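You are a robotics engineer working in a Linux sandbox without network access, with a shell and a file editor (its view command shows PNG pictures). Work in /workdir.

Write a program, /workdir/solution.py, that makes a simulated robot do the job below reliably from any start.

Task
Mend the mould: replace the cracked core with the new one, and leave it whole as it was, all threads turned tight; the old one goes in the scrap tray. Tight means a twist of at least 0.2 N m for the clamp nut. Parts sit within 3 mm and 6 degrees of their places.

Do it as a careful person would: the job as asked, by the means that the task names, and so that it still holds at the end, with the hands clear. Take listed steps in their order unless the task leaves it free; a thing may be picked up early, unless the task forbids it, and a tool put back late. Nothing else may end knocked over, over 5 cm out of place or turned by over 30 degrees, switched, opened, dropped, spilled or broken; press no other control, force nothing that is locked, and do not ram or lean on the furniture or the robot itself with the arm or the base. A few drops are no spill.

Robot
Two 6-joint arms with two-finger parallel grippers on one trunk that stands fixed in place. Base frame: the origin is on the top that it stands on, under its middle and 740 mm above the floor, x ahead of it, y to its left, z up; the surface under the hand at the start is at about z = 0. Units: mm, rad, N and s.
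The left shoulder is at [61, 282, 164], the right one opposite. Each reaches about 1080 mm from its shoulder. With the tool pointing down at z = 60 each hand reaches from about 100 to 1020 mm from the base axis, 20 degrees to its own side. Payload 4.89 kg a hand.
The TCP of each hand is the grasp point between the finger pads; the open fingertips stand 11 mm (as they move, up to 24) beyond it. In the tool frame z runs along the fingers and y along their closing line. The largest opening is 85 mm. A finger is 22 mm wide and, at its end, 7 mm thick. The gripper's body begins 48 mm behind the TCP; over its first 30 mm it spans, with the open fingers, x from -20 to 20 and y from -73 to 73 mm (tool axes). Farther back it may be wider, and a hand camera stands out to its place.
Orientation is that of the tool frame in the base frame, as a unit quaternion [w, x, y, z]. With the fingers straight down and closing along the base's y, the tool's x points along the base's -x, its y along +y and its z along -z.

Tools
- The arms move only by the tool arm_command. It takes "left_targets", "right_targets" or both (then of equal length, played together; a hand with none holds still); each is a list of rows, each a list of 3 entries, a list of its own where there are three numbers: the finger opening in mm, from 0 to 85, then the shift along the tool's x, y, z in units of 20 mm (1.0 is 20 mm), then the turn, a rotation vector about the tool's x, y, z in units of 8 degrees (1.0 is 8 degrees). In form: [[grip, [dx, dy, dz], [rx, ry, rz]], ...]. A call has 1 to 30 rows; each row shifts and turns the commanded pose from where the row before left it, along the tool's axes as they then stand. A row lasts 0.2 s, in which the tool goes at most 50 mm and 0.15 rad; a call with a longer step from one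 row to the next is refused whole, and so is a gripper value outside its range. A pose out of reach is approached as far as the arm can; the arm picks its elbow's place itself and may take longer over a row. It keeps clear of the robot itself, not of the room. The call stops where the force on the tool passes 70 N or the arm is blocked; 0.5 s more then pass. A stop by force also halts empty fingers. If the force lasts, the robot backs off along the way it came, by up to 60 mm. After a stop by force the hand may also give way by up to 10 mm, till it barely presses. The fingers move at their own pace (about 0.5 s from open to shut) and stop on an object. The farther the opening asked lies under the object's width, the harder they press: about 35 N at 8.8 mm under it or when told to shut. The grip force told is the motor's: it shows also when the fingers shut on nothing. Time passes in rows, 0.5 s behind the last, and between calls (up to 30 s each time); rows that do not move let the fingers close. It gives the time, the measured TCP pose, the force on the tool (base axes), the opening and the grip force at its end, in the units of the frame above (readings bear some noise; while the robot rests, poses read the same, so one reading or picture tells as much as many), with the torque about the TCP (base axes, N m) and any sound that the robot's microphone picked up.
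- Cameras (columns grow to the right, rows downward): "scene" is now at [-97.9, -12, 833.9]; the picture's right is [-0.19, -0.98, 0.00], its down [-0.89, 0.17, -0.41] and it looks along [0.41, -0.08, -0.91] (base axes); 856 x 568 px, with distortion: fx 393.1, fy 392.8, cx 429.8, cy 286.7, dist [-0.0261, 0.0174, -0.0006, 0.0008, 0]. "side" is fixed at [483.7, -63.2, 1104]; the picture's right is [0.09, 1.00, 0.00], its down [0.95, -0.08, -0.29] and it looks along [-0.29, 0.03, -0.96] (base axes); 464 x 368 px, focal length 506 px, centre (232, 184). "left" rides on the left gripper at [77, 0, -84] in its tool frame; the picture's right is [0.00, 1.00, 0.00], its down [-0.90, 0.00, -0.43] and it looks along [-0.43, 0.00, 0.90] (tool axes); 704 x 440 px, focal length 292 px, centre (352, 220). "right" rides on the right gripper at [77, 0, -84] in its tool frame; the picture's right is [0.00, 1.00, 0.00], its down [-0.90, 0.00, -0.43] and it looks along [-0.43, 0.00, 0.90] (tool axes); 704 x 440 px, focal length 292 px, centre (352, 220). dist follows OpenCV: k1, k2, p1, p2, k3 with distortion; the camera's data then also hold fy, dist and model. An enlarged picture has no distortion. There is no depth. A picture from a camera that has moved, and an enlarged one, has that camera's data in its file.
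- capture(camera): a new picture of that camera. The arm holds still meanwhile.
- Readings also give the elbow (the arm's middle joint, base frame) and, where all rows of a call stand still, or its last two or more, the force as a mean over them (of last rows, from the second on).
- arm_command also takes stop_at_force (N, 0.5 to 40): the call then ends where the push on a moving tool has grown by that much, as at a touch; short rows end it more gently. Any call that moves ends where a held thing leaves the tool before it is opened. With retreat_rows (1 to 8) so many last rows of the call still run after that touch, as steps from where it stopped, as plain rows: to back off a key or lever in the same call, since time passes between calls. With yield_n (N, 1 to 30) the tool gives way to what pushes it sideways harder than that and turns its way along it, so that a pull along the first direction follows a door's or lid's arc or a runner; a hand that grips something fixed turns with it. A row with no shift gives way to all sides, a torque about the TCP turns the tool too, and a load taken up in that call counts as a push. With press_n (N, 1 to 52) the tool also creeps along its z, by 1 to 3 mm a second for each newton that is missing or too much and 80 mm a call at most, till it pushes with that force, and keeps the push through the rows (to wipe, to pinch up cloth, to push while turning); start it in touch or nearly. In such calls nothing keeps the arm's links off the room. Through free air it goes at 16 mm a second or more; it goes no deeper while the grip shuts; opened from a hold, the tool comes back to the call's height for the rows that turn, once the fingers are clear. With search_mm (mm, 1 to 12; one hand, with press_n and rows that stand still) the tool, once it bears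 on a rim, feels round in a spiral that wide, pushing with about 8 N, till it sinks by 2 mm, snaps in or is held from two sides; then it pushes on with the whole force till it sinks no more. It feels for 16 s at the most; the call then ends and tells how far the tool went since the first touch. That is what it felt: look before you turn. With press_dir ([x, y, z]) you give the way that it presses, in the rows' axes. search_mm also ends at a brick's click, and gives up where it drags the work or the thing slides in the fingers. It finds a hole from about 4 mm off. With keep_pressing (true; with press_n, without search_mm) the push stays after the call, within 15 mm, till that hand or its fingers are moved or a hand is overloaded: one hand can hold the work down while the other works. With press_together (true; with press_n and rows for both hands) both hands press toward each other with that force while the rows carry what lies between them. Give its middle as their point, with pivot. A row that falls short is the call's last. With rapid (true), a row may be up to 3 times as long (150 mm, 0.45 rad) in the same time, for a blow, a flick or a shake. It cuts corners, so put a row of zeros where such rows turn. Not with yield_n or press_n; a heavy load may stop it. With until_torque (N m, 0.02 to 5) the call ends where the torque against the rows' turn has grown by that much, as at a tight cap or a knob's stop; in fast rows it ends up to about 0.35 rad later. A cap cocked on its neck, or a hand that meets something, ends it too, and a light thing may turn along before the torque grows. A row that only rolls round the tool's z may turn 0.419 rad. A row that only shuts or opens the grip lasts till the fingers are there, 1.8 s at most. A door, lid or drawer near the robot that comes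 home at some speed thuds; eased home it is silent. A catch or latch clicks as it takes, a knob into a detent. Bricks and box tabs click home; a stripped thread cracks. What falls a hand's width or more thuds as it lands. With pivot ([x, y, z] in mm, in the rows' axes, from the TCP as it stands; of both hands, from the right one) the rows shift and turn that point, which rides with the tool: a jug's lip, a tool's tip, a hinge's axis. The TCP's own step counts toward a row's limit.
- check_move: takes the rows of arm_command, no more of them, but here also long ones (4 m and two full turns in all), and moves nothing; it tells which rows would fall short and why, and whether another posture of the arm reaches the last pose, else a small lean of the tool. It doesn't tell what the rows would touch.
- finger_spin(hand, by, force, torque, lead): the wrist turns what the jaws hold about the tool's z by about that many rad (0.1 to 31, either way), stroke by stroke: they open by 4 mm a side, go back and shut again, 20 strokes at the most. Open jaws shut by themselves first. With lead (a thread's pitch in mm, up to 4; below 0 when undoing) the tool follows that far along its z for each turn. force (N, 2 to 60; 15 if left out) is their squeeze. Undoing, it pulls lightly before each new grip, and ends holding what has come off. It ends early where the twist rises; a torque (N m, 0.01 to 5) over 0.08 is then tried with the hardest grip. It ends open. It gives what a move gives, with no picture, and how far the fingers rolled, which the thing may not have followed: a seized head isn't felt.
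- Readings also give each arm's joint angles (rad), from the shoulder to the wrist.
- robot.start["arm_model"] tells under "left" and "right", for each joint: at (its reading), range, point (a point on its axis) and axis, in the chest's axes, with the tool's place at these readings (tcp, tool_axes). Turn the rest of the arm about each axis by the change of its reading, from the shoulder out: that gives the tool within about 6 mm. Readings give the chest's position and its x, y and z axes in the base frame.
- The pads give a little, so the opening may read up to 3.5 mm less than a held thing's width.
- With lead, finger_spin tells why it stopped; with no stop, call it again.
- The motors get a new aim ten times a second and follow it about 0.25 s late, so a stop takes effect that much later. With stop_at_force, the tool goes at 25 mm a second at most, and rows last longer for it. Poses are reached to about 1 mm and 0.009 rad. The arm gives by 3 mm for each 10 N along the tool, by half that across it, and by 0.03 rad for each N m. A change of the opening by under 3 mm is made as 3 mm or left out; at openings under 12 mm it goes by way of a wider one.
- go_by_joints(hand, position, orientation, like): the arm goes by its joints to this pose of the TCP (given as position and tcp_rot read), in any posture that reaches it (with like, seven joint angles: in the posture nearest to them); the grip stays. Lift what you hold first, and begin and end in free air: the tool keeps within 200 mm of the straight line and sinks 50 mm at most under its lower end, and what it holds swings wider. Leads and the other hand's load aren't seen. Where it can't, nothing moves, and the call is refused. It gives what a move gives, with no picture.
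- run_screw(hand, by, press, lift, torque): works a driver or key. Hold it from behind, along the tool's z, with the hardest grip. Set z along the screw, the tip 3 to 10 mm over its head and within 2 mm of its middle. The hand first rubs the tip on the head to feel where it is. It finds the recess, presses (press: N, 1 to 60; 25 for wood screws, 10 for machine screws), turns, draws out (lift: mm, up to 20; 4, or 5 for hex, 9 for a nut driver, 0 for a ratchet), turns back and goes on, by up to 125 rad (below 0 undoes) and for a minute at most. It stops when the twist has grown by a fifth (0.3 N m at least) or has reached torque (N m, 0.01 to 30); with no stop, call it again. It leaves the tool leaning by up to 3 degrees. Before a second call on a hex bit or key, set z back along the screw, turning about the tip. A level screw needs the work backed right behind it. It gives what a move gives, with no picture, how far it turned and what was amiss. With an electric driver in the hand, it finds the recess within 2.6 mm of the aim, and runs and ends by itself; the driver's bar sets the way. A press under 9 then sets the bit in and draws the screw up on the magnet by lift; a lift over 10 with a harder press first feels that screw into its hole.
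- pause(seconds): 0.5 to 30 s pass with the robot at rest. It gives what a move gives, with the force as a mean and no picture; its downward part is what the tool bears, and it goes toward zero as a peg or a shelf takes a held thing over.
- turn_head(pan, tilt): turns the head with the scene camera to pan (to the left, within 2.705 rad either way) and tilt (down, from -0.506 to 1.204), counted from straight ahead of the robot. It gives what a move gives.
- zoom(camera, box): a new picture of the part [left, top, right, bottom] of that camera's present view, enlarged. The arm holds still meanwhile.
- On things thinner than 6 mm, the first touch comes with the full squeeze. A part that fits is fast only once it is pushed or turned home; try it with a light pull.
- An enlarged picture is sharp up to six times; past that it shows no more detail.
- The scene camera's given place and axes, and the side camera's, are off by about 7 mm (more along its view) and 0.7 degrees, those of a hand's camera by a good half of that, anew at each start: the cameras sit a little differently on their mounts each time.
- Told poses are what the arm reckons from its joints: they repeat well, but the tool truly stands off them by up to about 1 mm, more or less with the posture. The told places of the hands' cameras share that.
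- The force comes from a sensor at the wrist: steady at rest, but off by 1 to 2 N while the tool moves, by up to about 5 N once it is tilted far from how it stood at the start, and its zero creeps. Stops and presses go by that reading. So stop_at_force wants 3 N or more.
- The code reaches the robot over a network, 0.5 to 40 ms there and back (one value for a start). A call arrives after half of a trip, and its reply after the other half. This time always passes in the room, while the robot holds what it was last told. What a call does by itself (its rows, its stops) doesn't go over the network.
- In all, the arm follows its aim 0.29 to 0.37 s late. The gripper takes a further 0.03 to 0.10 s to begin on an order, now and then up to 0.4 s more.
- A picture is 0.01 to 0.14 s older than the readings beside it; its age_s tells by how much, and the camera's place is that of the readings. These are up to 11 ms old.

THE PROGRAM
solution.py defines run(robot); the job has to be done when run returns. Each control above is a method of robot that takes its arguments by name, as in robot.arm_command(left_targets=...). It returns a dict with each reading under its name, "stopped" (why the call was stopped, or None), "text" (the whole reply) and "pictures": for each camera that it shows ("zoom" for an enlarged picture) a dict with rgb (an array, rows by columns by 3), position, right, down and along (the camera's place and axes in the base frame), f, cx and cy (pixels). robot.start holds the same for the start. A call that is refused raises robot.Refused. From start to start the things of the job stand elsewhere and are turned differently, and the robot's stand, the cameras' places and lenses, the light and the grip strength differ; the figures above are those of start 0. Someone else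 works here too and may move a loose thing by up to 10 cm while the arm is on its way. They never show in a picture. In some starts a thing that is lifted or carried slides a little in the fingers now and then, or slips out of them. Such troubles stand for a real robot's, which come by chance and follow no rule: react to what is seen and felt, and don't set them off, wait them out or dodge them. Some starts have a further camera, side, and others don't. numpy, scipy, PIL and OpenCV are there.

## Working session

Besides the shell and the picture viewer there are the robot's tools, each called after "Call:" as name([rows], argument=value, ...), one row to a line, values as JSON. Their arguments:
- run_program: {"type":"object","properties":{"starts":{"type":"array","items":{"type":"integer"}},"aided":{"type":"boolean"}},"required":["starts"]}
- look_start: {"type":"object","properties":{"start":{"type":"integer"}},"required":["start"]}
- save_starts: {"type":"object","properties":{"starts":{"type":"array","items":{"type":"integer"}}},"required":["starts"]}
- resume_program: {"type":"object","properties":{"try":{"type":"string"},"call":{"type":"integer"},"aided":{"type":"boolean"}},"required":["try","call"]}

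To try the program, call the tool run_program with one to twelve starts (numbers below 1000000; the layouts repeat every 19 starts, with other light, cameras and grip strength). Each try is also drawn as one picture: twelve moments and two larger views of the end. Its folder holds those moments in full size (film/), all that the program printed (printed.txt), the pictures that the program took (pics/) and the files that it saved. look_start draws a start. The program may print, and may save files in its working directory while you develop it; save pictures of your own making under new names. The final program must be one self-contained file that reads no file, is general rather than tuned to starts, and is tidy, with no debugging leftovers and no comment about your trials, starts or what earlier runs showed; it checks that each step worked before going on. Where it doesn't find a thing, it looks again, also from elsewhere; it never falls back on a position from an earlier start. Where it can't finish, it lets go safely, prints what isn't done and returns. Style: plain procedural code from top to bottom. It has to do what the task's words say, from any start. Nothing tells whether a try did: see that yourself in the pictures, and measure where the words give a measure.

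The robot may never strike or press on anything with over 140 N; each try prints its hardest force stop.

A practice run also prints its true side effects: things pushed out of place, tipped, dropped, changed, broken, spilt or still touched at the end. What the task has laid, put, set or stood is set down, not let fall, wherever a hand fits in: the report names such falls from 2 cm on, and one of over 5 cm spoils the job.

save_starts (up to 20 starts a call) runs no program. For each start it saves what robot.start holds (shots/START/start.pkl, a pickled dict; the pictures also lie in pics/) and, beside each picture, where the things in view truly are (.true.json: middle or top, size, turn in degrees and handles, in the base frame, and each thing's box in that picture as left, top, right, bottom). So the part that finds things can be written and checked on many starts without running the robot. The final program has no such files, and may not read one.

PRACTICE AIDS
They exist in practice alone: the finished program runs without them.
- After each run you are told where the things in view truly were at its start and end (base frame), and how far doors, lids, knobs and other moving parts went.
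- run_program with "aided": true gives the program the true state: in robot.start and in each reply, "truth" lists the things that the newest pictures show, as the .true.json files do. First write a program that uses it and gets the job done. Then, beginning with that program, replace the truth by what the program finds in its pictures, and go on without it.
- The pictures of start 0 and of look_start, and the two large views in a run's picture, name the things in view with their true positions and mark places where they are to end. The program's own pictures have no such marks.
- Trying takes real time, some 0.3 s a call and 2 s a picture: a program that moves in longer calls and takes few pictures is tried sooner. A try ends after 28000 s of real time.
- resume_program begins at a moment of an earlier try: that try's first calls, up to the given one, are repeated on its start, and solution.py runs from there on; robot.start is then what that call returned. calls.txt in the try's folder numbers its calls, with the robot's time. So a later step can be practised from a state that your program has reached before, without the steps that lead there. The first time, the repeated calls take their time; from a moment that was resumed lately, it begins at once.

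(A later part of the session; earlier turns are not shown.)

Call:
run_program(starts=[7,16,18,1,4,10,12,14], aided=true)

```text
start 7: the program ran to its end; ended at 625 s after 287 calls; force stops 0; side effects: none; picture: runs/022_start7/film.png
truly, at the start (base frame, mm): new core middle [192.0, -5.0, 13.0], turned 42.0 degrees; cavity plate middle [175.0, 150.0, 83.0], turned -90.0 degrees; sprue bush middle [175.0, 150.0, 94.0], turned -90.0 degrees; locating ring middle [175.0, 150.0, 104.0], turned -90.0 degrees; guide bush middle [175.0, 218.0, 89.0], turned -90.0 degrees; guide bush middle [175.0, 82.0, 89.0], turned -90.0 degrees; clamp nut middle [175.0, 218.0, 114.0], turned -90.0 degrees; clamp nut middle [175.0, 82.0, 114.0], turned -90.0 degrees; scrap tray top [270.0, -190.0, 4.0], turned -90.0 degrees; scrap tray middle [270.0, -190.0, 16.0], turned -90.0 degrees
truly, at the end (base frame, mm): new core middle [175.0, 124.0, 73.0], turned 42.0 degrees; cavity plate middle [174.0, 150.0, 83.0], turned -90.0 degrees; sprue bush middle [174.0, 150.0, 94.0], turned -95.0 degrees; locating ring middle [174.0, 150.0, 104.0], turned -89.0 degrees; guide bush middle [175.0, 218.0, 89.0], turned -93.0 degrees; guide bush middle [175.0, 82.0, 89.0], turned -71.0 degrees; clamp nut middle [175.0, 218.0, 113.0], turned -142.0 degrees; clamp nut middle [175.0, 82.0, 113.0], turned -135.0 degrees; cracked core middle [270.0, -190.0, 17.0], turned -89.0 degrees; scrap tray top [270.0, -190.0, 4.0], turned -90.0 degrees; leaflet middle [353.0, 105.0, 133.0], turned -90.0 degrees
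Done: the mould is whole with the new core, and the cracked one is in the scrap tray.
t 625 calls 287 cpu 26

start 16: the program ran to its end; ended at 484 s after 239 calls; force stops 0; side effects: none; picture: runs/022_start16/film.png
truly, at the start (base frame, mm): new core middle [291.0, 88.0, 13.0], turned 149.0 degrees; cavity plate middle [225.0, 50.0, 83.0], turned -90.0 degrees; sprue bush middle [225.0, 50.0, 94.0], turned -90.0 degrees; locating ring middle [225.0, 50.0, 104.0], turned -90.0 degrees; guide bush middle [225.0, 118.0, 89.0], turned -90.0 degrees; guide bush middle [225.0, -18.0, 89.0], turned -90.0 degrees; clamp nut middle [225.0, 118.0, 114.0], turned -90.0 degrees; clamp nut middle [225.0, -18.0, 114.0], turned -90.0 degrees; scrap tray top [320.0, -290.0, 4.0], turned -90.0 degrees; leaflet middle [487.0, 68.0, 133.0], turned -81.0 degrees; scrap tray middle [320.0, -290.0, 16.0], turned -90.0 degrees
truly, at the end (base frame, mm): sound core middle [225.0, 76.0, 73.0], turned -90.0 degrees; new core middle [225.0, 24.0, 73.0], turned 55.0 degrees; cavity plate middle [129.0, 110.0, 13.0], turned -91.0 degrees; sprue bush middle [128.0, 110.0, 24.0], turned -98.0 degrees; locating ring middle [128.0, 110.0, 34.0], turned -92.0 degrees; guide bush middle [130.0, 178.0, 19.0], turned -71.0 degrees; guide bush middle [127.0, 42.0, 19.0], turned -93.0 degrees; clamp nut middle [259.0, 241.0, 8.0], turned 49.0 degrees; clamp nut middle [220.0, -121.0, 8.0], turned -52.0 degrees; cracked core middle [316.0, -291.0, 17.0], turned -90.0 degrees; scrap tray top [320.0, -290.0, 4.0], turned -90.0 degrees; leaflet middle [487.0, 68.0, 133.0], turned -81.0 degrees
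INJECT cracked core [ 316. -291.  133.   90.    0.]
INJECT new core [291.  88.  46. 180.   0.]
INJECT cavity plate [128. 110. 158.  90.   0.]
Stopped: the cavity plate is out of reach. Not done: cavity plate back on; first nut tight; second nut tight.
t 484 calls 239 cpu 49

start 18: the program ran to its end; ended at 433 s after 510 calls; force stops 0; side effects: none; picture: runs/022_start18/film.png
truly, at the start (base frame, mm): new core middle [226.0, -123.0, 13.0], turned 173.0 degrees; cavity plate middle [225.0, 150.0, 83.0], turned -90.0 degrees; sprue bush middle [225.0, 150.0, 94.0], turned -90.0 degrees; locating ring middle [225.0, 150.0, 104.0], turned -90.0 degrees; guide bush middle [225.0, 218.0, 89.0], turned -90.0 degrees; guide bush middle [225.0, 82.0, 89.0], turned -90.0 degrees; clamp nut middle [225.0, 218.0, 114.0], turned -90.0 degrees; clamp nut middle [225.0, 82.0, 114.0], turned -90.0 degrees; scrap tray top [320.0, -190.0, 4.0], turned -90.0 degrees; leaflet middle [504.0, 272.0, 133.0], turned -106.0 degrees; scrap tray middle [320.0, -190.0, 16.0], turned -90.0 degrees
truly, at the end (base frame, mm): new core middle [226.0, -123.0, 13.0], turned 173.0 degrees; cavity plate middle [225.0, 150.0, 83.0], turned -90.0 degrees; sprue bush middle [225.0, 150.0, 94.0], turned -90.0 degrees; locating ring middle [225.0, 150.0, 104.0], turned -90.0 degrees; guide bush middle [225.0, 218.0, 89.0], turned -90.0 degrees; guide bush middle [225.0, 82.0, 89.0], turned -90.0 degrees; clamp nut middle [239.0, 347.0, 8.0], turned -68.0 degrees; clamp nut middle [280.0, -21.0, 8.0], turned -43.0 degrees; scrap tray top [320.0, -190.0, 4.0], turned -90.0 degrees; leaflet middle [504.0, 272.0, 133.0], turned -106.0 degrees
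INJECT second nut [239. 243. 161. 230.   0.]
Stopped: there is no free place for the second nut. Not done: cracked core into the scrap tray; new core into its pocket; cavity plate back on; first nut tight; second nut tight.
t 433 calls 510 cpu 146

start 1: the program ran to its end; ended at 924 s after 480 calls; force stops 0; side effects: none; picture: runs/022_start1/film.png
truly, at the start (base frame, mm): new core middle [185.0, -29.0, 13.0], turned 56.0 degrees; cavity plate middle [225.0, 150.0, 83.0], turned -90.0 degrees; sprue bush middle [225.0, 150.0, 94.0], turned -90.0 degrees; locating ring middle [225.0, 150.0, 104.0], turned -90.0 degrees; guide bush middle [225.0, 218.0, 89.0], turned -90.0 degrees; guide bush middle [225.0, 82.0, 89.0], turned -90.0 degrees; clamp nut middle [225.0, 218.0, 114.0], turned -90.0 degrees; clamp nut middle [225.0, 82.0, 114.0], turned -90.0 degrees; scrap tray top [320.0, -190.0, 4.0], turned -90.0 degrees; leaflet middle [504.0, 282.0, 133.0], turned -69.0 degrees; scrap tray middle [320.0, -190.0, 16.0], turned -90.0 degrees
truly, at the end (base frame, mm): new core middle [225.0, 124.0, 73.0], turned 42.0 degrees; cavity plate middle [225.0, 150.0, 83.0], turned -90.0 degrees; sprue bush middle [226.0, 150.0, 94.0], turned -90.0 degrees; locating ring middle [226.0, 150.0, 104.0], turned -90.0 degrees; guide bush middle [225.0, 218.0, 89.0], turned -90.0 degrees; guide bush middle [225.0, 82.0, 89.0], turned -90.0 degrees; clamp nut middle [225.0, 218.0, 113.0], turned 166.0 degrees; clamp nut middle [225.0, 82.0, 113.0], turned 55.0 degrees; cracked core middle [320.0, -192.0, 17.0], turned -90.0 degrees; scrap tray top [320.0, -190.0, 4.0], turned -90.0 degrees; leaflet middle [504.0, 282.0, 133.0], turned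 -69.0 degrees
INJECT new core [216. 124. 136.  90.   0.]
INJECT first nut [300. -19.  36. 180.   0.]
INJECT second nut [280. 321.  94. 180.   0.]
Done: the mould is whole with the new core, and the cracked one is in the scrap tray.
t 924 calls 480 cpu 134

start 4: the program ran to its end; ended at 777 s after 389 calls; force stops 0; side effects: none; picture: runs/022_start4/film.png
truly, at the start (base frame, mm): new core middle [128.0, 123.0, 13.0], turned -170.0 degrees; cavity plate middle [275.0, 150.0, 83.0], turned -90.0 degrees; sprue bush middle [275.0, 150.0, 94.0], turned -90.0 degrees; locating ring middle [275.0, 150.0, 104.0], turned -90.0 degrees; guide bush middle [275.0, 218.0, 89.0], turned -90.0 degrees; guide bush middle [275.0, 82.0, 89.0], turned -90.0 degrees; clamp nut middle [275.0, 218.0, 114.0], turned -90.0 degrees; clamp nut middle [275.0, 82.0, 114.0], turned -90.0 degrees; scrap tray top [312.0, -139.0, 4.0], turned 81.0 degrees; leaflet middle [508.0, 65.0, 133.0], turned -90.0 degrees; scrap tray middle [312.0, -139.0, 16.0], turned 81.0 degrees
truly, at the end (base frame, mm): new core middle [275.0, 124.0, 73.0], turned 115.0 degrees; cavity plate middle [274.0, 150.0, 83.0], turned -90.0 degrees; sprue bush middle [274.0, 150.0, 94.0], turned -90.0 degrees; locating ring middle [274.0, 150.0, 104.0], turned -90.0 degrees; guide bush middle [275.0, 218.0, 89.0], turned -95.0 degrees; guide bush middle [275.0, 82.0, 89.0], turned -90.0 degrees; clamp nut middle [275.0, 218.0, 113.0], turned 167.0 degrees; clamp nut middle [275.0, 82.0, 113.0], turned -147.0 degrees; cracked core middle [310.0, -137.0, 17.0], turned -97.0 degrees; scrap tray top [312.0, -139.0, 4.0], turned 81.0 degrees; leaflet middle [508.0, 65.0, 133.0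], turned -90.0 degrees; scrap tray middle [312.0, -139.0, 16.0], turned 81.0 degrees
INJECT first nut [180. -20. 133. 180.   0.]
INJECT cracked core [365. 125. 136.  90.   0.]
Done: the mould is whole with the new core, and the cracked one is in the scrap tray.
t 777 calls 389 cpu 49

start 10: the program ran to its end; ended at 185 s after 97 calls; force stops 0; side effects: none; picture: runs/022_start10/film.png
truly, at the start (base frame, mm): new core middle [173.0, 45.0, 13.0], turned 154.0 degrees; cavity plate middle [225.0, 200.0, 83.0], turned -90.0 degrees; sprue bush middle [225.0, 200.0, 94.0], turned -90.0 degrees; locating ring middle [225.0, 200.0, 104.0], turned -90.0 degrees; guide bush middle [225.0, 268.0, 89.0], turned -90.0 degrees; guide bush middle [225.0, 132.0, 89.0], turned -90.0 degrees; clamp nut middle [225.0, 268.0, 114.0], turned -90.0 degrees; clamp nut middle [225.0, 132.0, 114.0], turned -90.0 degrees; scrap tray top [320.0, -140.0, 4.0], turned -90.0 degrees; leaflet middle [433.0, 312.0, 133.0], turned -97.0 degrees
truly, at the end (base frame, mm): new core middle [173.0, 45.0, 13.0], turned 154.0 degrees; cavity plate middle [225.0, 200.0, 83.0], turned -90.0 degrees; sprue bush middle [225.0, 200.0, 94.0], turned -90.0 degrees; locating ring middle [225.0, 200.0, 104.0], turned -90.0 degrees; guide bush middle [225.0, 268.0, 89.0], turned -90.0 degrees; guide bush middle [225.0, 132.0, 89.0], turned -90.0 degrees; clamp nut middle [225.0, 268.0, 114.0], turned -90.0 degrees; clamp nut middle [256.0, -88.0, 8.0], turned -21.0 degrees; scrap tray top [320.0, -140.0, 4.0], turned -90.0 degrees; scrap tray middle [320.0, -140.0, 16.0], turned -90.0 degrees
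INJECT first nut [226. 119. 161. 219.   0.]
Stopped: the first nut is out of reach. Not done: cracked core into the scrap tray; new core into its pocket; cavity plate back on; first nut tight; second nut tight.
t 185 calls 97 cpu 15

start 12: the program ran to its end; ended at 852 s after 450 calls; force stops 0; side effects: none; picture: runs/022_start12/film.png
truly, at the start (base frame, mm): new core middle [182.0, -70.0, 13.0], turned 76.0 degrees; cavity plate middle [225.0, 100.0, 83.0], turned -90.0 degrees; sprue bush middle [225.0, 100.0, 94.0], turned -90.0 degrees; locating ring middle [225.0, 100.0, 104.0], turned -90.0 degrees; guide bush middle [225.0, 168.0, 89.0], turned -90.0 degrees; guide bush middle [225.0, 32.0, 89.0], turned -90.0 degrees; clamp nut middle [225.0, 168.0, 114.0], turned -90.0 degrees; clamp nut middle [225.0, 32.0, 114.0], turned -90.0 degrees; scrap tray top [172.0, -214.0, 4.0], turned 132.0 degrees; leaflet middle [519.0, 128.0, 133.0], turned -78.0 degrees
truly, at the end (base frame, mm): new core middle [225.0, 74.0, 73.0], turned -21.0 degrees; cavity plate middle [225.0, 100.0, 83.0], turned -90.0 degrees; sprue bush middle [224.0, 100.0, 94.0], turned -87.0 degrees; locating ring middle [224.0, 100.0, 104.0], turned -89.0 degrees; guide bush middle [225.0, 168.0, 89.0], turned -89.0 degrees; guide bush middle [225.0, 32.0, 89.0], turned -94.0 degrees; clamp nut middle [225.0, 168.0, 113.0], turned 59.0 degrees; clamp nut middle [225.0, 32.0, 113.0], turned 52.0 degrees; cracked core middle [172.0, -216.0, 17.0], turned -108.0 degrees; scrap tray top [172.0, -213.0, 4.0], turned 132.0 degrees; leaflet middle [519.0, 128.0, 133.0], turned -78.0 degrees; scrap tray middle [172.0, -213.0, 16.0], turned 132.0 degrees
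INJECT second nut [220. 300. 161. 210.   0.]
INJECT new core [138.  66. 136.  75.   0.]
INJECT cavity plate [359.  -0.  91.  90.   0.]
Done: the mould is whole with the new core, and the cracked one is in the scrap tray.
t 852 calls 450 cpu 81

start 14: the program ran to its end; ended at 1008 s after 486 calls; force stops 0; side effects: none; picture: runs/022_start14/film.png
truly, at the start (base frame, mm): new core middle [157.0, -116.0, 13.0], turned 86.0 degrees; cavity plate middle [175.0, 100.0, 83.0], turned -90.0 degrees; sprue bush middle [175.0, 100.0, 94.0], turned -90.0 degrees; locating ring middle [175.0, 100.0, 104.0], turned -90.0 degrees; guide bush middle [175.0, 168.0, 89.0], turned -90.0 degrees; guide bush middle [175.0, 32.0, 89.0], turned -90.0 degrees; clamp nut middle [175.0, 168.0, 114.0], turned -90.0 degrees; clamp nut middle [175.0, 32.0, 114.0], turned -90.0 degrees; scrap tray top [270.0, -240.0, 4.0], turned -90.0 degrees; leaflet middle [473.0, 101.0, 133.0], turned -102.0 degrees; scrap tray middle [270.0, -240.0, 16.0], turned -90.0 degrees
truly, at the end (base frame, mm): new core middle [175.0, 74.0, 73.0], turned -9.0 degrees; cavity plate middle [175.0, 100.0, 83.0], turned -89.0 degrees; sprue bush middle [175.0, 100.0, 94.0], turned -101.0 degrees; locating ring middle [174.0, 99.0, 104.0], turned -90.0 degrees; guide bush middle [175.0, 168.0, 89.0], turned -78.0 degrees; guide bush middle [175.0, 32.0, 89.0], turned -88.0 degrees; clamp nut middle [175.0, 168.0, 113.0], turned 79.0 degrees; clamp nut middle [175.0, 32.0, 113.0], turned -154.0 degrees; cracked core middle [273.0, -241.0, 17.0], turned -91.0 degrees; scrap tray top [270.0, -240.0, 4.0], turned -90.0 degrees; leaflet middle [473.0, 101.0, 133.0], turned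 -102.0 degrees
INJECT first nut [194.  12. 161. 203.   0.]
INJECT new core [266.  74. 136.  90.   0.]
Done: the mould is whole with the new core, and the cracked one is in the scrap tray.
t 1008 calls 486 cpu 126
```

```bash
cd /workdir/dev; wc -l p1.py p2.py p3.py hooks.py x2.py; cat build.sh; cat p1.py
```

```text
  432 p1.py
  422 p2.py
  504 p3.py
   69 hooks.py
   22 x2.py
 1449 total
cd /workdir/dev
if [ "$1" = final ]; then cat p1.py p2.py p3.py > ../solution.py; else cat p1.py p2.py p3.py hooks.py $2 > ../solution.py; fi
python3 -m py_compile ../solution.py && wc -l ../solution.py
"""Replace the cracked core of a clamped mould with the new one, using the right hand and its camera.

Lengths are in mm and angles in degrees. A pose of the hand is [x, y, z, yaw, tilt]: the fingers point down at
tilt 0 and always close along a level line.
"""
import re
from itertools import product

import cv2
import numpy as np
from scipy.optimize import least_squares
from scipy.spatial.transform import Rotation

HAND = "right"
ARM_BASE = {"right": np.array([60.0, -420.0]), "left": np.array([60.0, 420.0])}
WRIST_OFFSET = 127.0
WRIST_LENGTH = 242.0
ROLL_RANGE = 166.0
TILTS = (-30, -15, 0, 15, 30, 45, 60)
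PARKED_HEADING = -40.0
CAMERA_PLACE = np.array([77.0, 0.0, -84.0])
PAD_DEPTH = 16.5

BENCH = (-130.0, 700.0, 620.0)
MAT_COLOUR = (-0.31, 0.16)
SAFE_HEIGHT = 52.0
SURVEY_HEIGHT = 340.0
SURVEY = ((200, -200, 0), (200, 110, 0), (350, 110, 0), (350, 110, 180), (300, -180, 180), (200, -230, -90),
          (230, -60, 90), (230, 260, 0), (380, -300, 0), (260, 260, 180))

# The mould's measures, from its middle and from the bench.
STUD_OFFSET = 68.0
POCKET_OFFSET = 26.0
NUT_SEAT = 106.0
NUT_TOP = 121.0
SPRUE_TOP = 116.0
PITCH = 1.25
TWIST = 0.36
TRAY_FLOOR = 4.0
FLOORS = (0.0, TRAY_FLOOR, 16.0, 26.0, 70.0, 96.0)

# A box is (along, across, half length, half width, top). A section is (radius, from, to) along a part's axis,
# counted from its middle. "hang" is the height of the TCP over a held part's foot, "seat" the height of the foot
# when the part rests on the mould, and "pin" the top of what it slides over to get there.
MOULD_BOXES = ((0, 0, 111, 49, 16), (0, 0, 86, 29, 70), (47, 0, 9, 50, 62), (-47, 0, 9, 50, 62),
               (68, 0, 8, 8, 121), (-68, 0, 8, 8, 121), (26, 0, 3, 3, 85), (-26, 0, 3, 3, 85))
NUT = dict(boxes=((0, 0, 14, 14, 15),), sections=((9.0, -7.5, -2.5), (14.0, -2.5, 7.5)), size=(14, 14, 15.0),
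           hang=26.4, widths=(16, 27), opening=44, seat=113.5, pin=121.0, force=4.0, slack=4.8,
           colour="brass", stands_out="gold", radius=14.0, bore=4.3, on_side=90.0)
CORE = dict(boxes=((0, 0, 15, 15, 26),), sections=((15.0, -13.0, -3.0), (11.8, -3.0, 13.0)), size=(15, 15, 26.0),
            hang=36.5, widths=(24, 35), opening=44, seat=60.0, pin=85.0, force=8.0, slack=9.0,
            colour="steel", stands_out="bare", radius=12.0, bore=3.1, on_side=102.0)
SCRAP = dict(CORE, colour="rust", stands_out="brown")
PLATE = dict(boxes=((0, 0, 86, 29, 26), (0, 0, 26, 26, 46), (68, 0, 14, 14, 36), (-68, 0, 14, 14, 36)),
             sections=((28.0, -23.0, 23.0),), size=(85, 28, 46.0),
             hang=23.0, widths=(56, 56), opening=80, seat=70.0, pin=121.0, force=14.0, slack=9.0)
TRAY = dict(boxes=((0, 0, 65, 50, TRAY_FLOOR), (66, 0, 6, 57, 32), (-66, 0, 6, 57, 32),
                   (0, 51, 72, 6, 32), (0, -51, 72, 6, 32)))
KINDS = {"first nut": NUT, "second nut": NUT, "new core": CORE, "sound core": CORE, "cracked core": SCRAP,
         "cavity plate": PLATE, "scrap tray": TRAY}

state = {}
world = {}


class Failed(Exception):
    """A step of the job could not be done."""


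class Dropped(Exception):
    """What the hand carried has left the fingers."""


# ---------------------------------------------------------------- motion

def orient(yaw, tilt=0.0):
    return Rotation.from_euler("ZY", [yaw, 180.0 + tilt], degrees=True).as_matrix()


def unit(angle):
    return np.array([np.cos(np.radians(angle)), np.sin(np.radians(angle))])


def wrapped(angle):
    return (angle + 180.0) % 360.0 - 180.0


def tip_reach(opening):
    return float(np.interp(opening, [0, 10, 28, 40, 56, 70, 85], [25.1, 25.0, 23.9, 22.7, 20.1, 16.5, 11.0]))


def heading(xy, hand=HAND):
    """Direction of the arm's plane, which is also the middle of the wrist's roll range."""
    d = np.asarray(xy[:2], float) - ARM_BASE[hand]
    lean = np.degrees(np.arcsin(min(1.0, WRIST_OFFSET / np.hypot(*d))))
    return np.degrees(np.arctan2(d[1], d[0])) + (lean if hand == "left" else -lean)


def reading(name, hand=HAND):
    return np.array(state["reply"][hand + "_" + name], float)


def measured(hand=HAND):
    """The hand's pose, and its turn as a rotation matrix."""
    w, x, y, z = reading("tcp_rot", hand)
    rot = Rotation.from_quat([x, y, z, w]).as_matrix()
    joints = np.degrees(reading("joint angles", hand))
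    rough = (joints[0] - joints[6]) * (1 if hand == "right" else -1)
    yaw = rough + wrapped(np.degrees(np.arctan2(-rot[0, 1], rot[1, 1])) - rough)
    tilt = np.degrees(np.arctan2(rot[2, 0], -rot[2, 2]))
    return np.array([*reading("position", hand), yaw, tilt]), rot


def resync(hand=HAND):
    """Take the hand's measured pose as its aim, without the small lean that a contact leaves."""
    pose, state["rot"][hand] = measured(hand)
    nearest = min(TILTS, key=lambda tilt: abs(tilt - pose[4]))
    if abs(nearest - pose[4]) < 3.0:
        pose[4] = nearest
    state["aim"][hand] = pose


def aim(hand=HAND):
    return state["aim"][hand].copy()


def line(start, goal, step, turn=8.0):
    """Poses from start to goal, one for each row, easing in and out."""
    need = max(np.linalg.norm(goal[:3] - start[:3]) / step, np.linalg.norm(goal[3:] - start[3:]) / turn, 1e-6)
    count = max(1, int(np.ceil(need)))
    if count < 3:
        weights = np.ones(count)
    else:
        weights = np.concatenate([[0.3, 0.7], np.ones(count - 2), [0.7, 0.3]])
    return [start + (goal - start) * part for part in np.cumsum(weights) / weights.sum()]


def rows_for(poses, hand=HAND):
    place, rot, rows = aim(hand)[:3], state["rot"][hand], []
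    for pose in poses:
        after = orient(pose[3], pose[4])
        turn = Rotation.from_matrix(rot.T @ after).as_rotvec(degrees=True)
        rows.append([float(state["grip"][hand]), (rot.T @ (pose[:3] - place) / 20.0).tolist(), (turn / 8.0).tolist()])
        place, rot = pose[:3], after
    return rows


def grips(kind):
    return kind["widths"][0] - 5.0 < reading("opening") < kind["widths"][1] + 4.0


def play(poses, rest=0, hand=HAND, **options):
    """Run the hand through the poses; returns why it stopped, or an empty text."""
    poses = list(poses) + [poses[-1]] * rest
    level = orient(*aim(hand)[3:])
    if "search_mm" in options:
        state["rot"][hand] = level
    elif Rotation.from_matrix(level.T @ state["rot"][hand]).magnitude() > 0.002:
        poses.insert(0, aim(hand))
    why = ""
    while poses and not why:
        part, poses, start = poses[:30], poses[30:], aim(hand)
        state["reply"] = state["robot"].arm_command(**{hand + "_targets": rows_for(part, hand)}, **options)
        why = state["reply"]["stopped"] or ""
        now, goal = measured(hand)[0], part[-1].copy()
        if "on the row's line" in why:
            way = goal - start
            goal = start + way * np.clip((now - start)[:3] @ way[:3] / max(way[:3] @ way[:3], 1e-9), -1, 1)
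        if "press_n" in options or (why and "on the row's line" not in why):
            resync(hand)
        elif np.linalg.norm(now[:3] - goal[:3]) > 5.0 or np.abs(now[3:] - goal[3:]).max() > 5.0:
            resync(hand)
            why = why or "fell short"
        else:
            state["aim"][hand], state["rot"][hand] = goal, orient(goal[3], goal[4])
        if state["load"] and ("left the tool" in why or not grips(state["load"]["kind"])):
            raise Dropped
    return why


def move(xy=None, z=None, yaw=None, step=35.0, turn=8.0, rest=0, **options):
    start, goal = aim(), aim()
    for where, value in ((slice(0, 2), xy), (2, z), (3, yaw)):
        if value is not None:
            goal[where] = value
    return play(line(start, goal, step, turn), rest, **options)


def feel_to(z, force=5.0, step=3.0):
    """Go slowly up or down to z, stopping at a touch; returns how far the hand is from z then."""
    move(z=z, step=step, stop_at_force=force)
    return abs(aim()[2] - z)


def line_up(xy):
    """Trim the hand's place until its reading agrees with xy."""
    for _ in range(3):
        if np.linalg.norm(reading("position")[:2] - xy) < 0.4:
            break
        state["aim"][HAND][:3] = reading("position")
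        move(xy=xy, rest=1)


def set_grip(opening):
    state["grip"][HAND] = opening
    play([aim()], rest=1)


def reachable(poses):
    """How many of these poses the arm can run through, by its own account."""
    fine, index, last = [], [], aim()
    for number, pose in enumerate(poses):
        count = int(np.ceil(max(np.abs(pose[3:] - last[3:]).max() / 60.0, 1)))
        fine += [last + (pose - last) * (i + 1) / count for i in range(count)]
        index += [number] * count
        last = pose
    try:
        text = state["robot"].check_move(**{HAND + "_targets": rows_for(fine)})["text"]
    except state["robot"].Refused:
        return 0
    short = re.search(r"short\D*(\d+)", text)
    return index[min(int(short.group(1)), len(index)) - 1] if short else len(poses)


def fold_left_arm():
    """Draw the left arm up over its own base, with its shoulder turned away from the bench's middle."""
    start = aim("left")
    first = heading(start, "left")
    reach = (start[:2] - ARM_BASE["left"]) @ unit(first)
    poses, last = [], start
    for ahead, z, direction in ((reach, start[2] + 70, first), (330.0, 590.0, first), (130.0, 660.0, first),
                                *((130.0, 660.0, a) for a in np.linspace(first, PARKED_HEADING, 9)[1:])):
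        xy = ARM_BASE["left"] + ahead * unit(direction) + WRIST_OFFSET * unit(direction - 90.0)
        pose = np.array([*xy, z, start[3] + direction - first, 0.0])
        poses += line(last, pose, 40.0)
        last = pose
    return play(poses, hand="left")


# ---------------------------------------------------------------- clearance

def on_mould(along, across=0.0):
    """A place on the mould, given along its length and across it."""
    x, y, yaw = world["mould"]
    return np.array([x, y]) + along * unit(yaw) + across * unit(yaw + 90.0)


def note(name, how, xy, yaw=0.0, lean=0.0, floor=0.0):
    """Keep a thing's pose, and how it is known: "seated" on the mould, "spotted" upright, or "examined"."""
    world["things"][name] = {"how": how, "xy": np.array(xy, float), "yaw": yaw, "lean": lean, "floor": floor}


def placed(boxes, xy, yaw, floor=0.0):
    return [(*(xy + along * unit(yaw) + across * unit(yaw + 90.0)), yaw, length, width, floor + top)
            for along, across, length, width, top in boxes]


def obstacles(without=None):
    """Everything known on the bench as upright boxes: x, y, yaw, half length, half width, top."""
    boxes = [(0, 0, 0, 50, 50, 60), (-20, 0, 0, 92, 32, 100), (0, 0, 0, 18, 18, 900),
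             (*ARM_BASE["right"], 0, 80, 80, 240), (*ARM_BASE["left"], 37, 72, 72, 240),
             (*(ARM_BASE["left"] + 125 * unit(PARKED_HEADING - 90)), PARKED_HEADING, 66, 85, 900)]
    if world["mould"] is not None:
        boxes += placed(MOULD_BOXES, world["mould"][:2], world["mould"][2])
    if world["leaflet"] is not None:
        steps = [((back + 200) / 2, 0, (200 - back) / 2, 217, min(268, 2 * back + 20)) for back in range(0, 140, 10)]
        boxes += placed(steps, world["leaflet"][:2], world["leaflet"][2])
    for name, thing in world["things"].items():
        if name != without:
            outline = KINDS[name]["boxes"] if thing["lean"] % 180 == 0 else [(0, 0, 18, 18, 31)]
            boxes += placed(outline, thing["xy"], thing["yaw"], thing["floor"])
    return np.array(boxes, float)


def gaps(points, boxes):
    """For each point and box, the level distance between them."""
    d = points[:, None, :2] - boxes[None, :, :2]
    c, s = np.cos(np.radians(boxes[:, 2])), np.sin(np.radians(boxes[:, 2]))
    return np.hypot(np.maximum(np.abs(d[..., 0] * c + d[..., 1] * s) - boxes[:, 3], 0),
                    np.maximum(np.abs(d[..., 1] * c - d[..., 0] * s) - boxes[:, 4], 0))


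def clearance(points, boxes):
    """Least distance from the points to the boxes."""
    return float(np.hypot(gaps(points, boxes), np.maximum(points[:, None, 2] - boxes[:, 5], 0)).min())


def floor_under(points, boxes):
    return np.where(gaps(points, boxes) == 0, boxes[:, 5], 0.0).max(1)


def grid(xs, ys, z):
    return np.array([(x, y, z) for x in xs for y in ys], float)


def hand_shape(opening):
    """Points on the underside of the fingers, the gripper's body and the camera, in the tool frame."""
    tip, half = tip_reach(opening), opening / 2.0
    parts = []
    for z, thick, wide in ((tip, 7, 11), (tip - 14, 9, 11), (tip - 28, 15, 11), (tip - 42, 26, 15)):
        ys = np.linspace(half, half + thick, 2 + thick // 14)
        parts.append(grid((-wide, 0, wide), np.concatenate([ys, -ys]), z))
    parts.append(grid((-20, 0, 20), np.linspace(-1, 1, 11) * max(66, half + 31), -46))
    parts += [np.array([(*(45 * unit(a)), z) for a in range(0, 360, 30)]) for z in (-78, -130)]
    parts.append(grid((55, 77, 98), (-24, 0, 24), -68))
    return np.concatenate(parts)


def load_shape():
    """Points round what the hand carries, in the tool frame."""
    load = state["load"]
    if not load:
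        return np.zeros((0, 3))
    length, width, height = load["kind"]["size"]
    faces = [grid(np.linspace(-length, length, 3 + length // 10), (-width, 0, width), side * height / 2)
             for side in (-1, 1)]
    return load["middle"] + np.concatenate(faces) @ orient(0.0, load["tilt"])


def hand_points(pose, shape):
    """The shape's points and those under the wrist's links, in the base frame."""
    rot = orient(pose[3], pose[4])
    wrist = pose[:3] - WRIST_LENGTH * rot[:, 2]
    aside = np.array([*unit(heading(wrist) - 90.0), 0.0])
    ahead = np.cross(aside, rot[:, 2])
    spans = np.array([(55, 0), (0, -50), (-100, -60), (-45, 127), (-45, 190), (-150, 190)])
    links = wrist + spans @ np.array([ahead / np.linalg.norm(ahead), aside]) - [0, 0, 55]
    return np.concatenate([pose[:3] + shape @ rot.T, links])


def depth(pose, shape):
    """How far the shape reaches down below the TCP."""
    return -float((shape @ orient(pose[3], pose[4])[2]).min())


def at_height(pose, z):
    return np.array([*pose[:2], z, *pose[3:]])


def rate_route(route, shape, boxes):
    """The least room along a route, and its cost: its length, and the stretch with the load over other things."""
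    steps = [pose for a, b in zip(route, route[1:]) for pose in line(a, b, 18.0, 12.0)]
    room, cost, load = np.inf, 0.1 * len(steps), load_shape()
    for pose in steps:
        points = hand_points(pose, shape)
        room = min(room, clearance(points, boxes), points[:, 2].min())
        if room <= 1:
            break
        if len(load) and gaps(pose[:3] + load @ orient(pose[3], pose[4]).T, boxes).min() < 5:
            cost += 1
    return room, cost + 3 * max(10 - room, 0)


def plan_route(goal, opening, then):
    """Poses that lead up, across and down to the goal, clear of the things on the bench and of the robot."""
    start, boxes = aim(), obstacles()
    shape = np.concatenate([hand_shape(float(reading("opening"))), hand_shape(opening), load_shape()])
    if clearance(hand_points(goal, shape), boxes) <= 1:
        return None
    hang = max(depth(start, shape), depth(goal, shape))
    lowest = max(start[2], goal[2], hang + SAFE_HEIGHT)
    hubs = [(start[:2] + goal[:2]) / 2 + (shift, 0) for shift in (70, -70, 140, -140)]
    if state["load"]:
        hubs += [end[:2] + 90 * unit(world["mould"][2] + turn) for end in (start, goal) for turn in (0, 90, 180, 270)]
    tries = 0
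    for z in sorted({max(lowest, hang + rise) for rise in (0, 138, 190, 300)}):
        first, last = at_height(start, z), at_height(goal, z)
        ways = [[], [np.array([*last[:3], *first[3:]])], [np.array([*first[:3], *last[3:]])]]
        ways += [[np.array([*hub, z, *first[3:]]), np.array([*hub, z, *last[3:]])] for hub in hubs]
        routes = [[first, *way, last] for way in ways
                  if all(abs(pose[3] - heading(pose)) <= ROLL_RANGE + 5 for pose in (*way, last))]
        rated = [(*rate_route(route, shape, boxes), route) for route in routes]
        for room, _, route in sorted(rated, key=lambda entry: entry[1]):
            if room >= (8 if z < hang + 300 else 2) and tries < 6:
                tries += 1
                trial = route + [goal] + ([] if then is None else [then])
                count = reachable(trial)
                if count >= len(route):
                    return route + [goal] if count == len(trial) else None
    return None


def travel(goal, opening=None, then=None):
    """Go to a pose by a clear route, provided that the pose 'then' can be reached from it."""
    opening = state["grip"][HAND] if state["load"] or opening is None else opening
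    route = plan_route(np.array(goal, float), float(reading("opening")) if state["load"] else opening, then)
    if route is None:
        return False
    if opening != state["grip"][HAND] and route[0][2] > aim()[2] + 1:
        move(z=route[0][2])
    state["grip"][HAND] = opening
    poses, last = [], aim()
    for pose in route:
        if np.abs(pose - last).max() > 1e-6:
            only_roll = np.abs(np.delete(pose - last, 3)).max() < 1e-6 and pose[4] == 0
            poses += line(last, pose, 35.0, 16.0 if only_roll else 8.0)
            last = pose
    return not play(poses or [last], rest=2)


def yaws_at(xy, spacing=15.0, first=0.0):
    """Turns of the hand that the wrist can take at this place, evenly spaced from the first; nearest first."""
    yaws = [yaw for yaw in first % spacing + np.arange(-360.0, 361.0, spacing) if abs(yaw - heading(xy)) <= ROLL_RANGE]
    return sorted(yaws, key=lambda yaw: abs(yaw - aim()[3]))


def ranked(choices, shape, boxes, watch=None):
    """Of the (pose, cost) choices, the poses that leave the hand room, best first; it should see 'watch'."""
    rated = []
    for pose, cost in choices:
        rot, points = orient(pose[3], pose[4]), hand_points(pose, shape)
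        room, wrist = clearance(points, boxes), pose[:3] - WRIST_LENGTH * rot[:, 2]
        if room < 1.5 or points[:, 2].min() < -0.5 or np.linalg.norm(wrist[:2] - ARM_BASE[HAND]) < 262:
            continue
        value = min(room, 12) - cost - abs(pose[3] - aim()[3]) / 120 - (6 + abs(pose[4]) / 4 if pose[4] else 0)
        if watch is not None:
            eye = pose[:3] + [0, 0, 45] + rot @ CAMERA_PLACE
            value += 0.7 * min(clearance(np.linspace(watch, eye, 14), boxes), 8)
        rated.append((value, pose))
    return [pose for _, pose in sorted(rated, key=lambda entry: -entry[0])]


def approach(poses, opening, over=SAFE_HEIGHT):
    """Stand over the first of the poses that can be reached, with nothing lower than 'over'; returns that pose."""
    shape = np.concatenate([hand_shape(opening), load_shape()])
    missed = []
    for pose in poses:
        if len(missed) < 30 and not any(np.abs(pose - other).max() < 14.5 for other in missed):
            if travel(at_height(pose, max(over + depth(pose, shape), pose[2] + 15)), opening, then=pose):
                return pose
            missed.append(pose)
    return None
```

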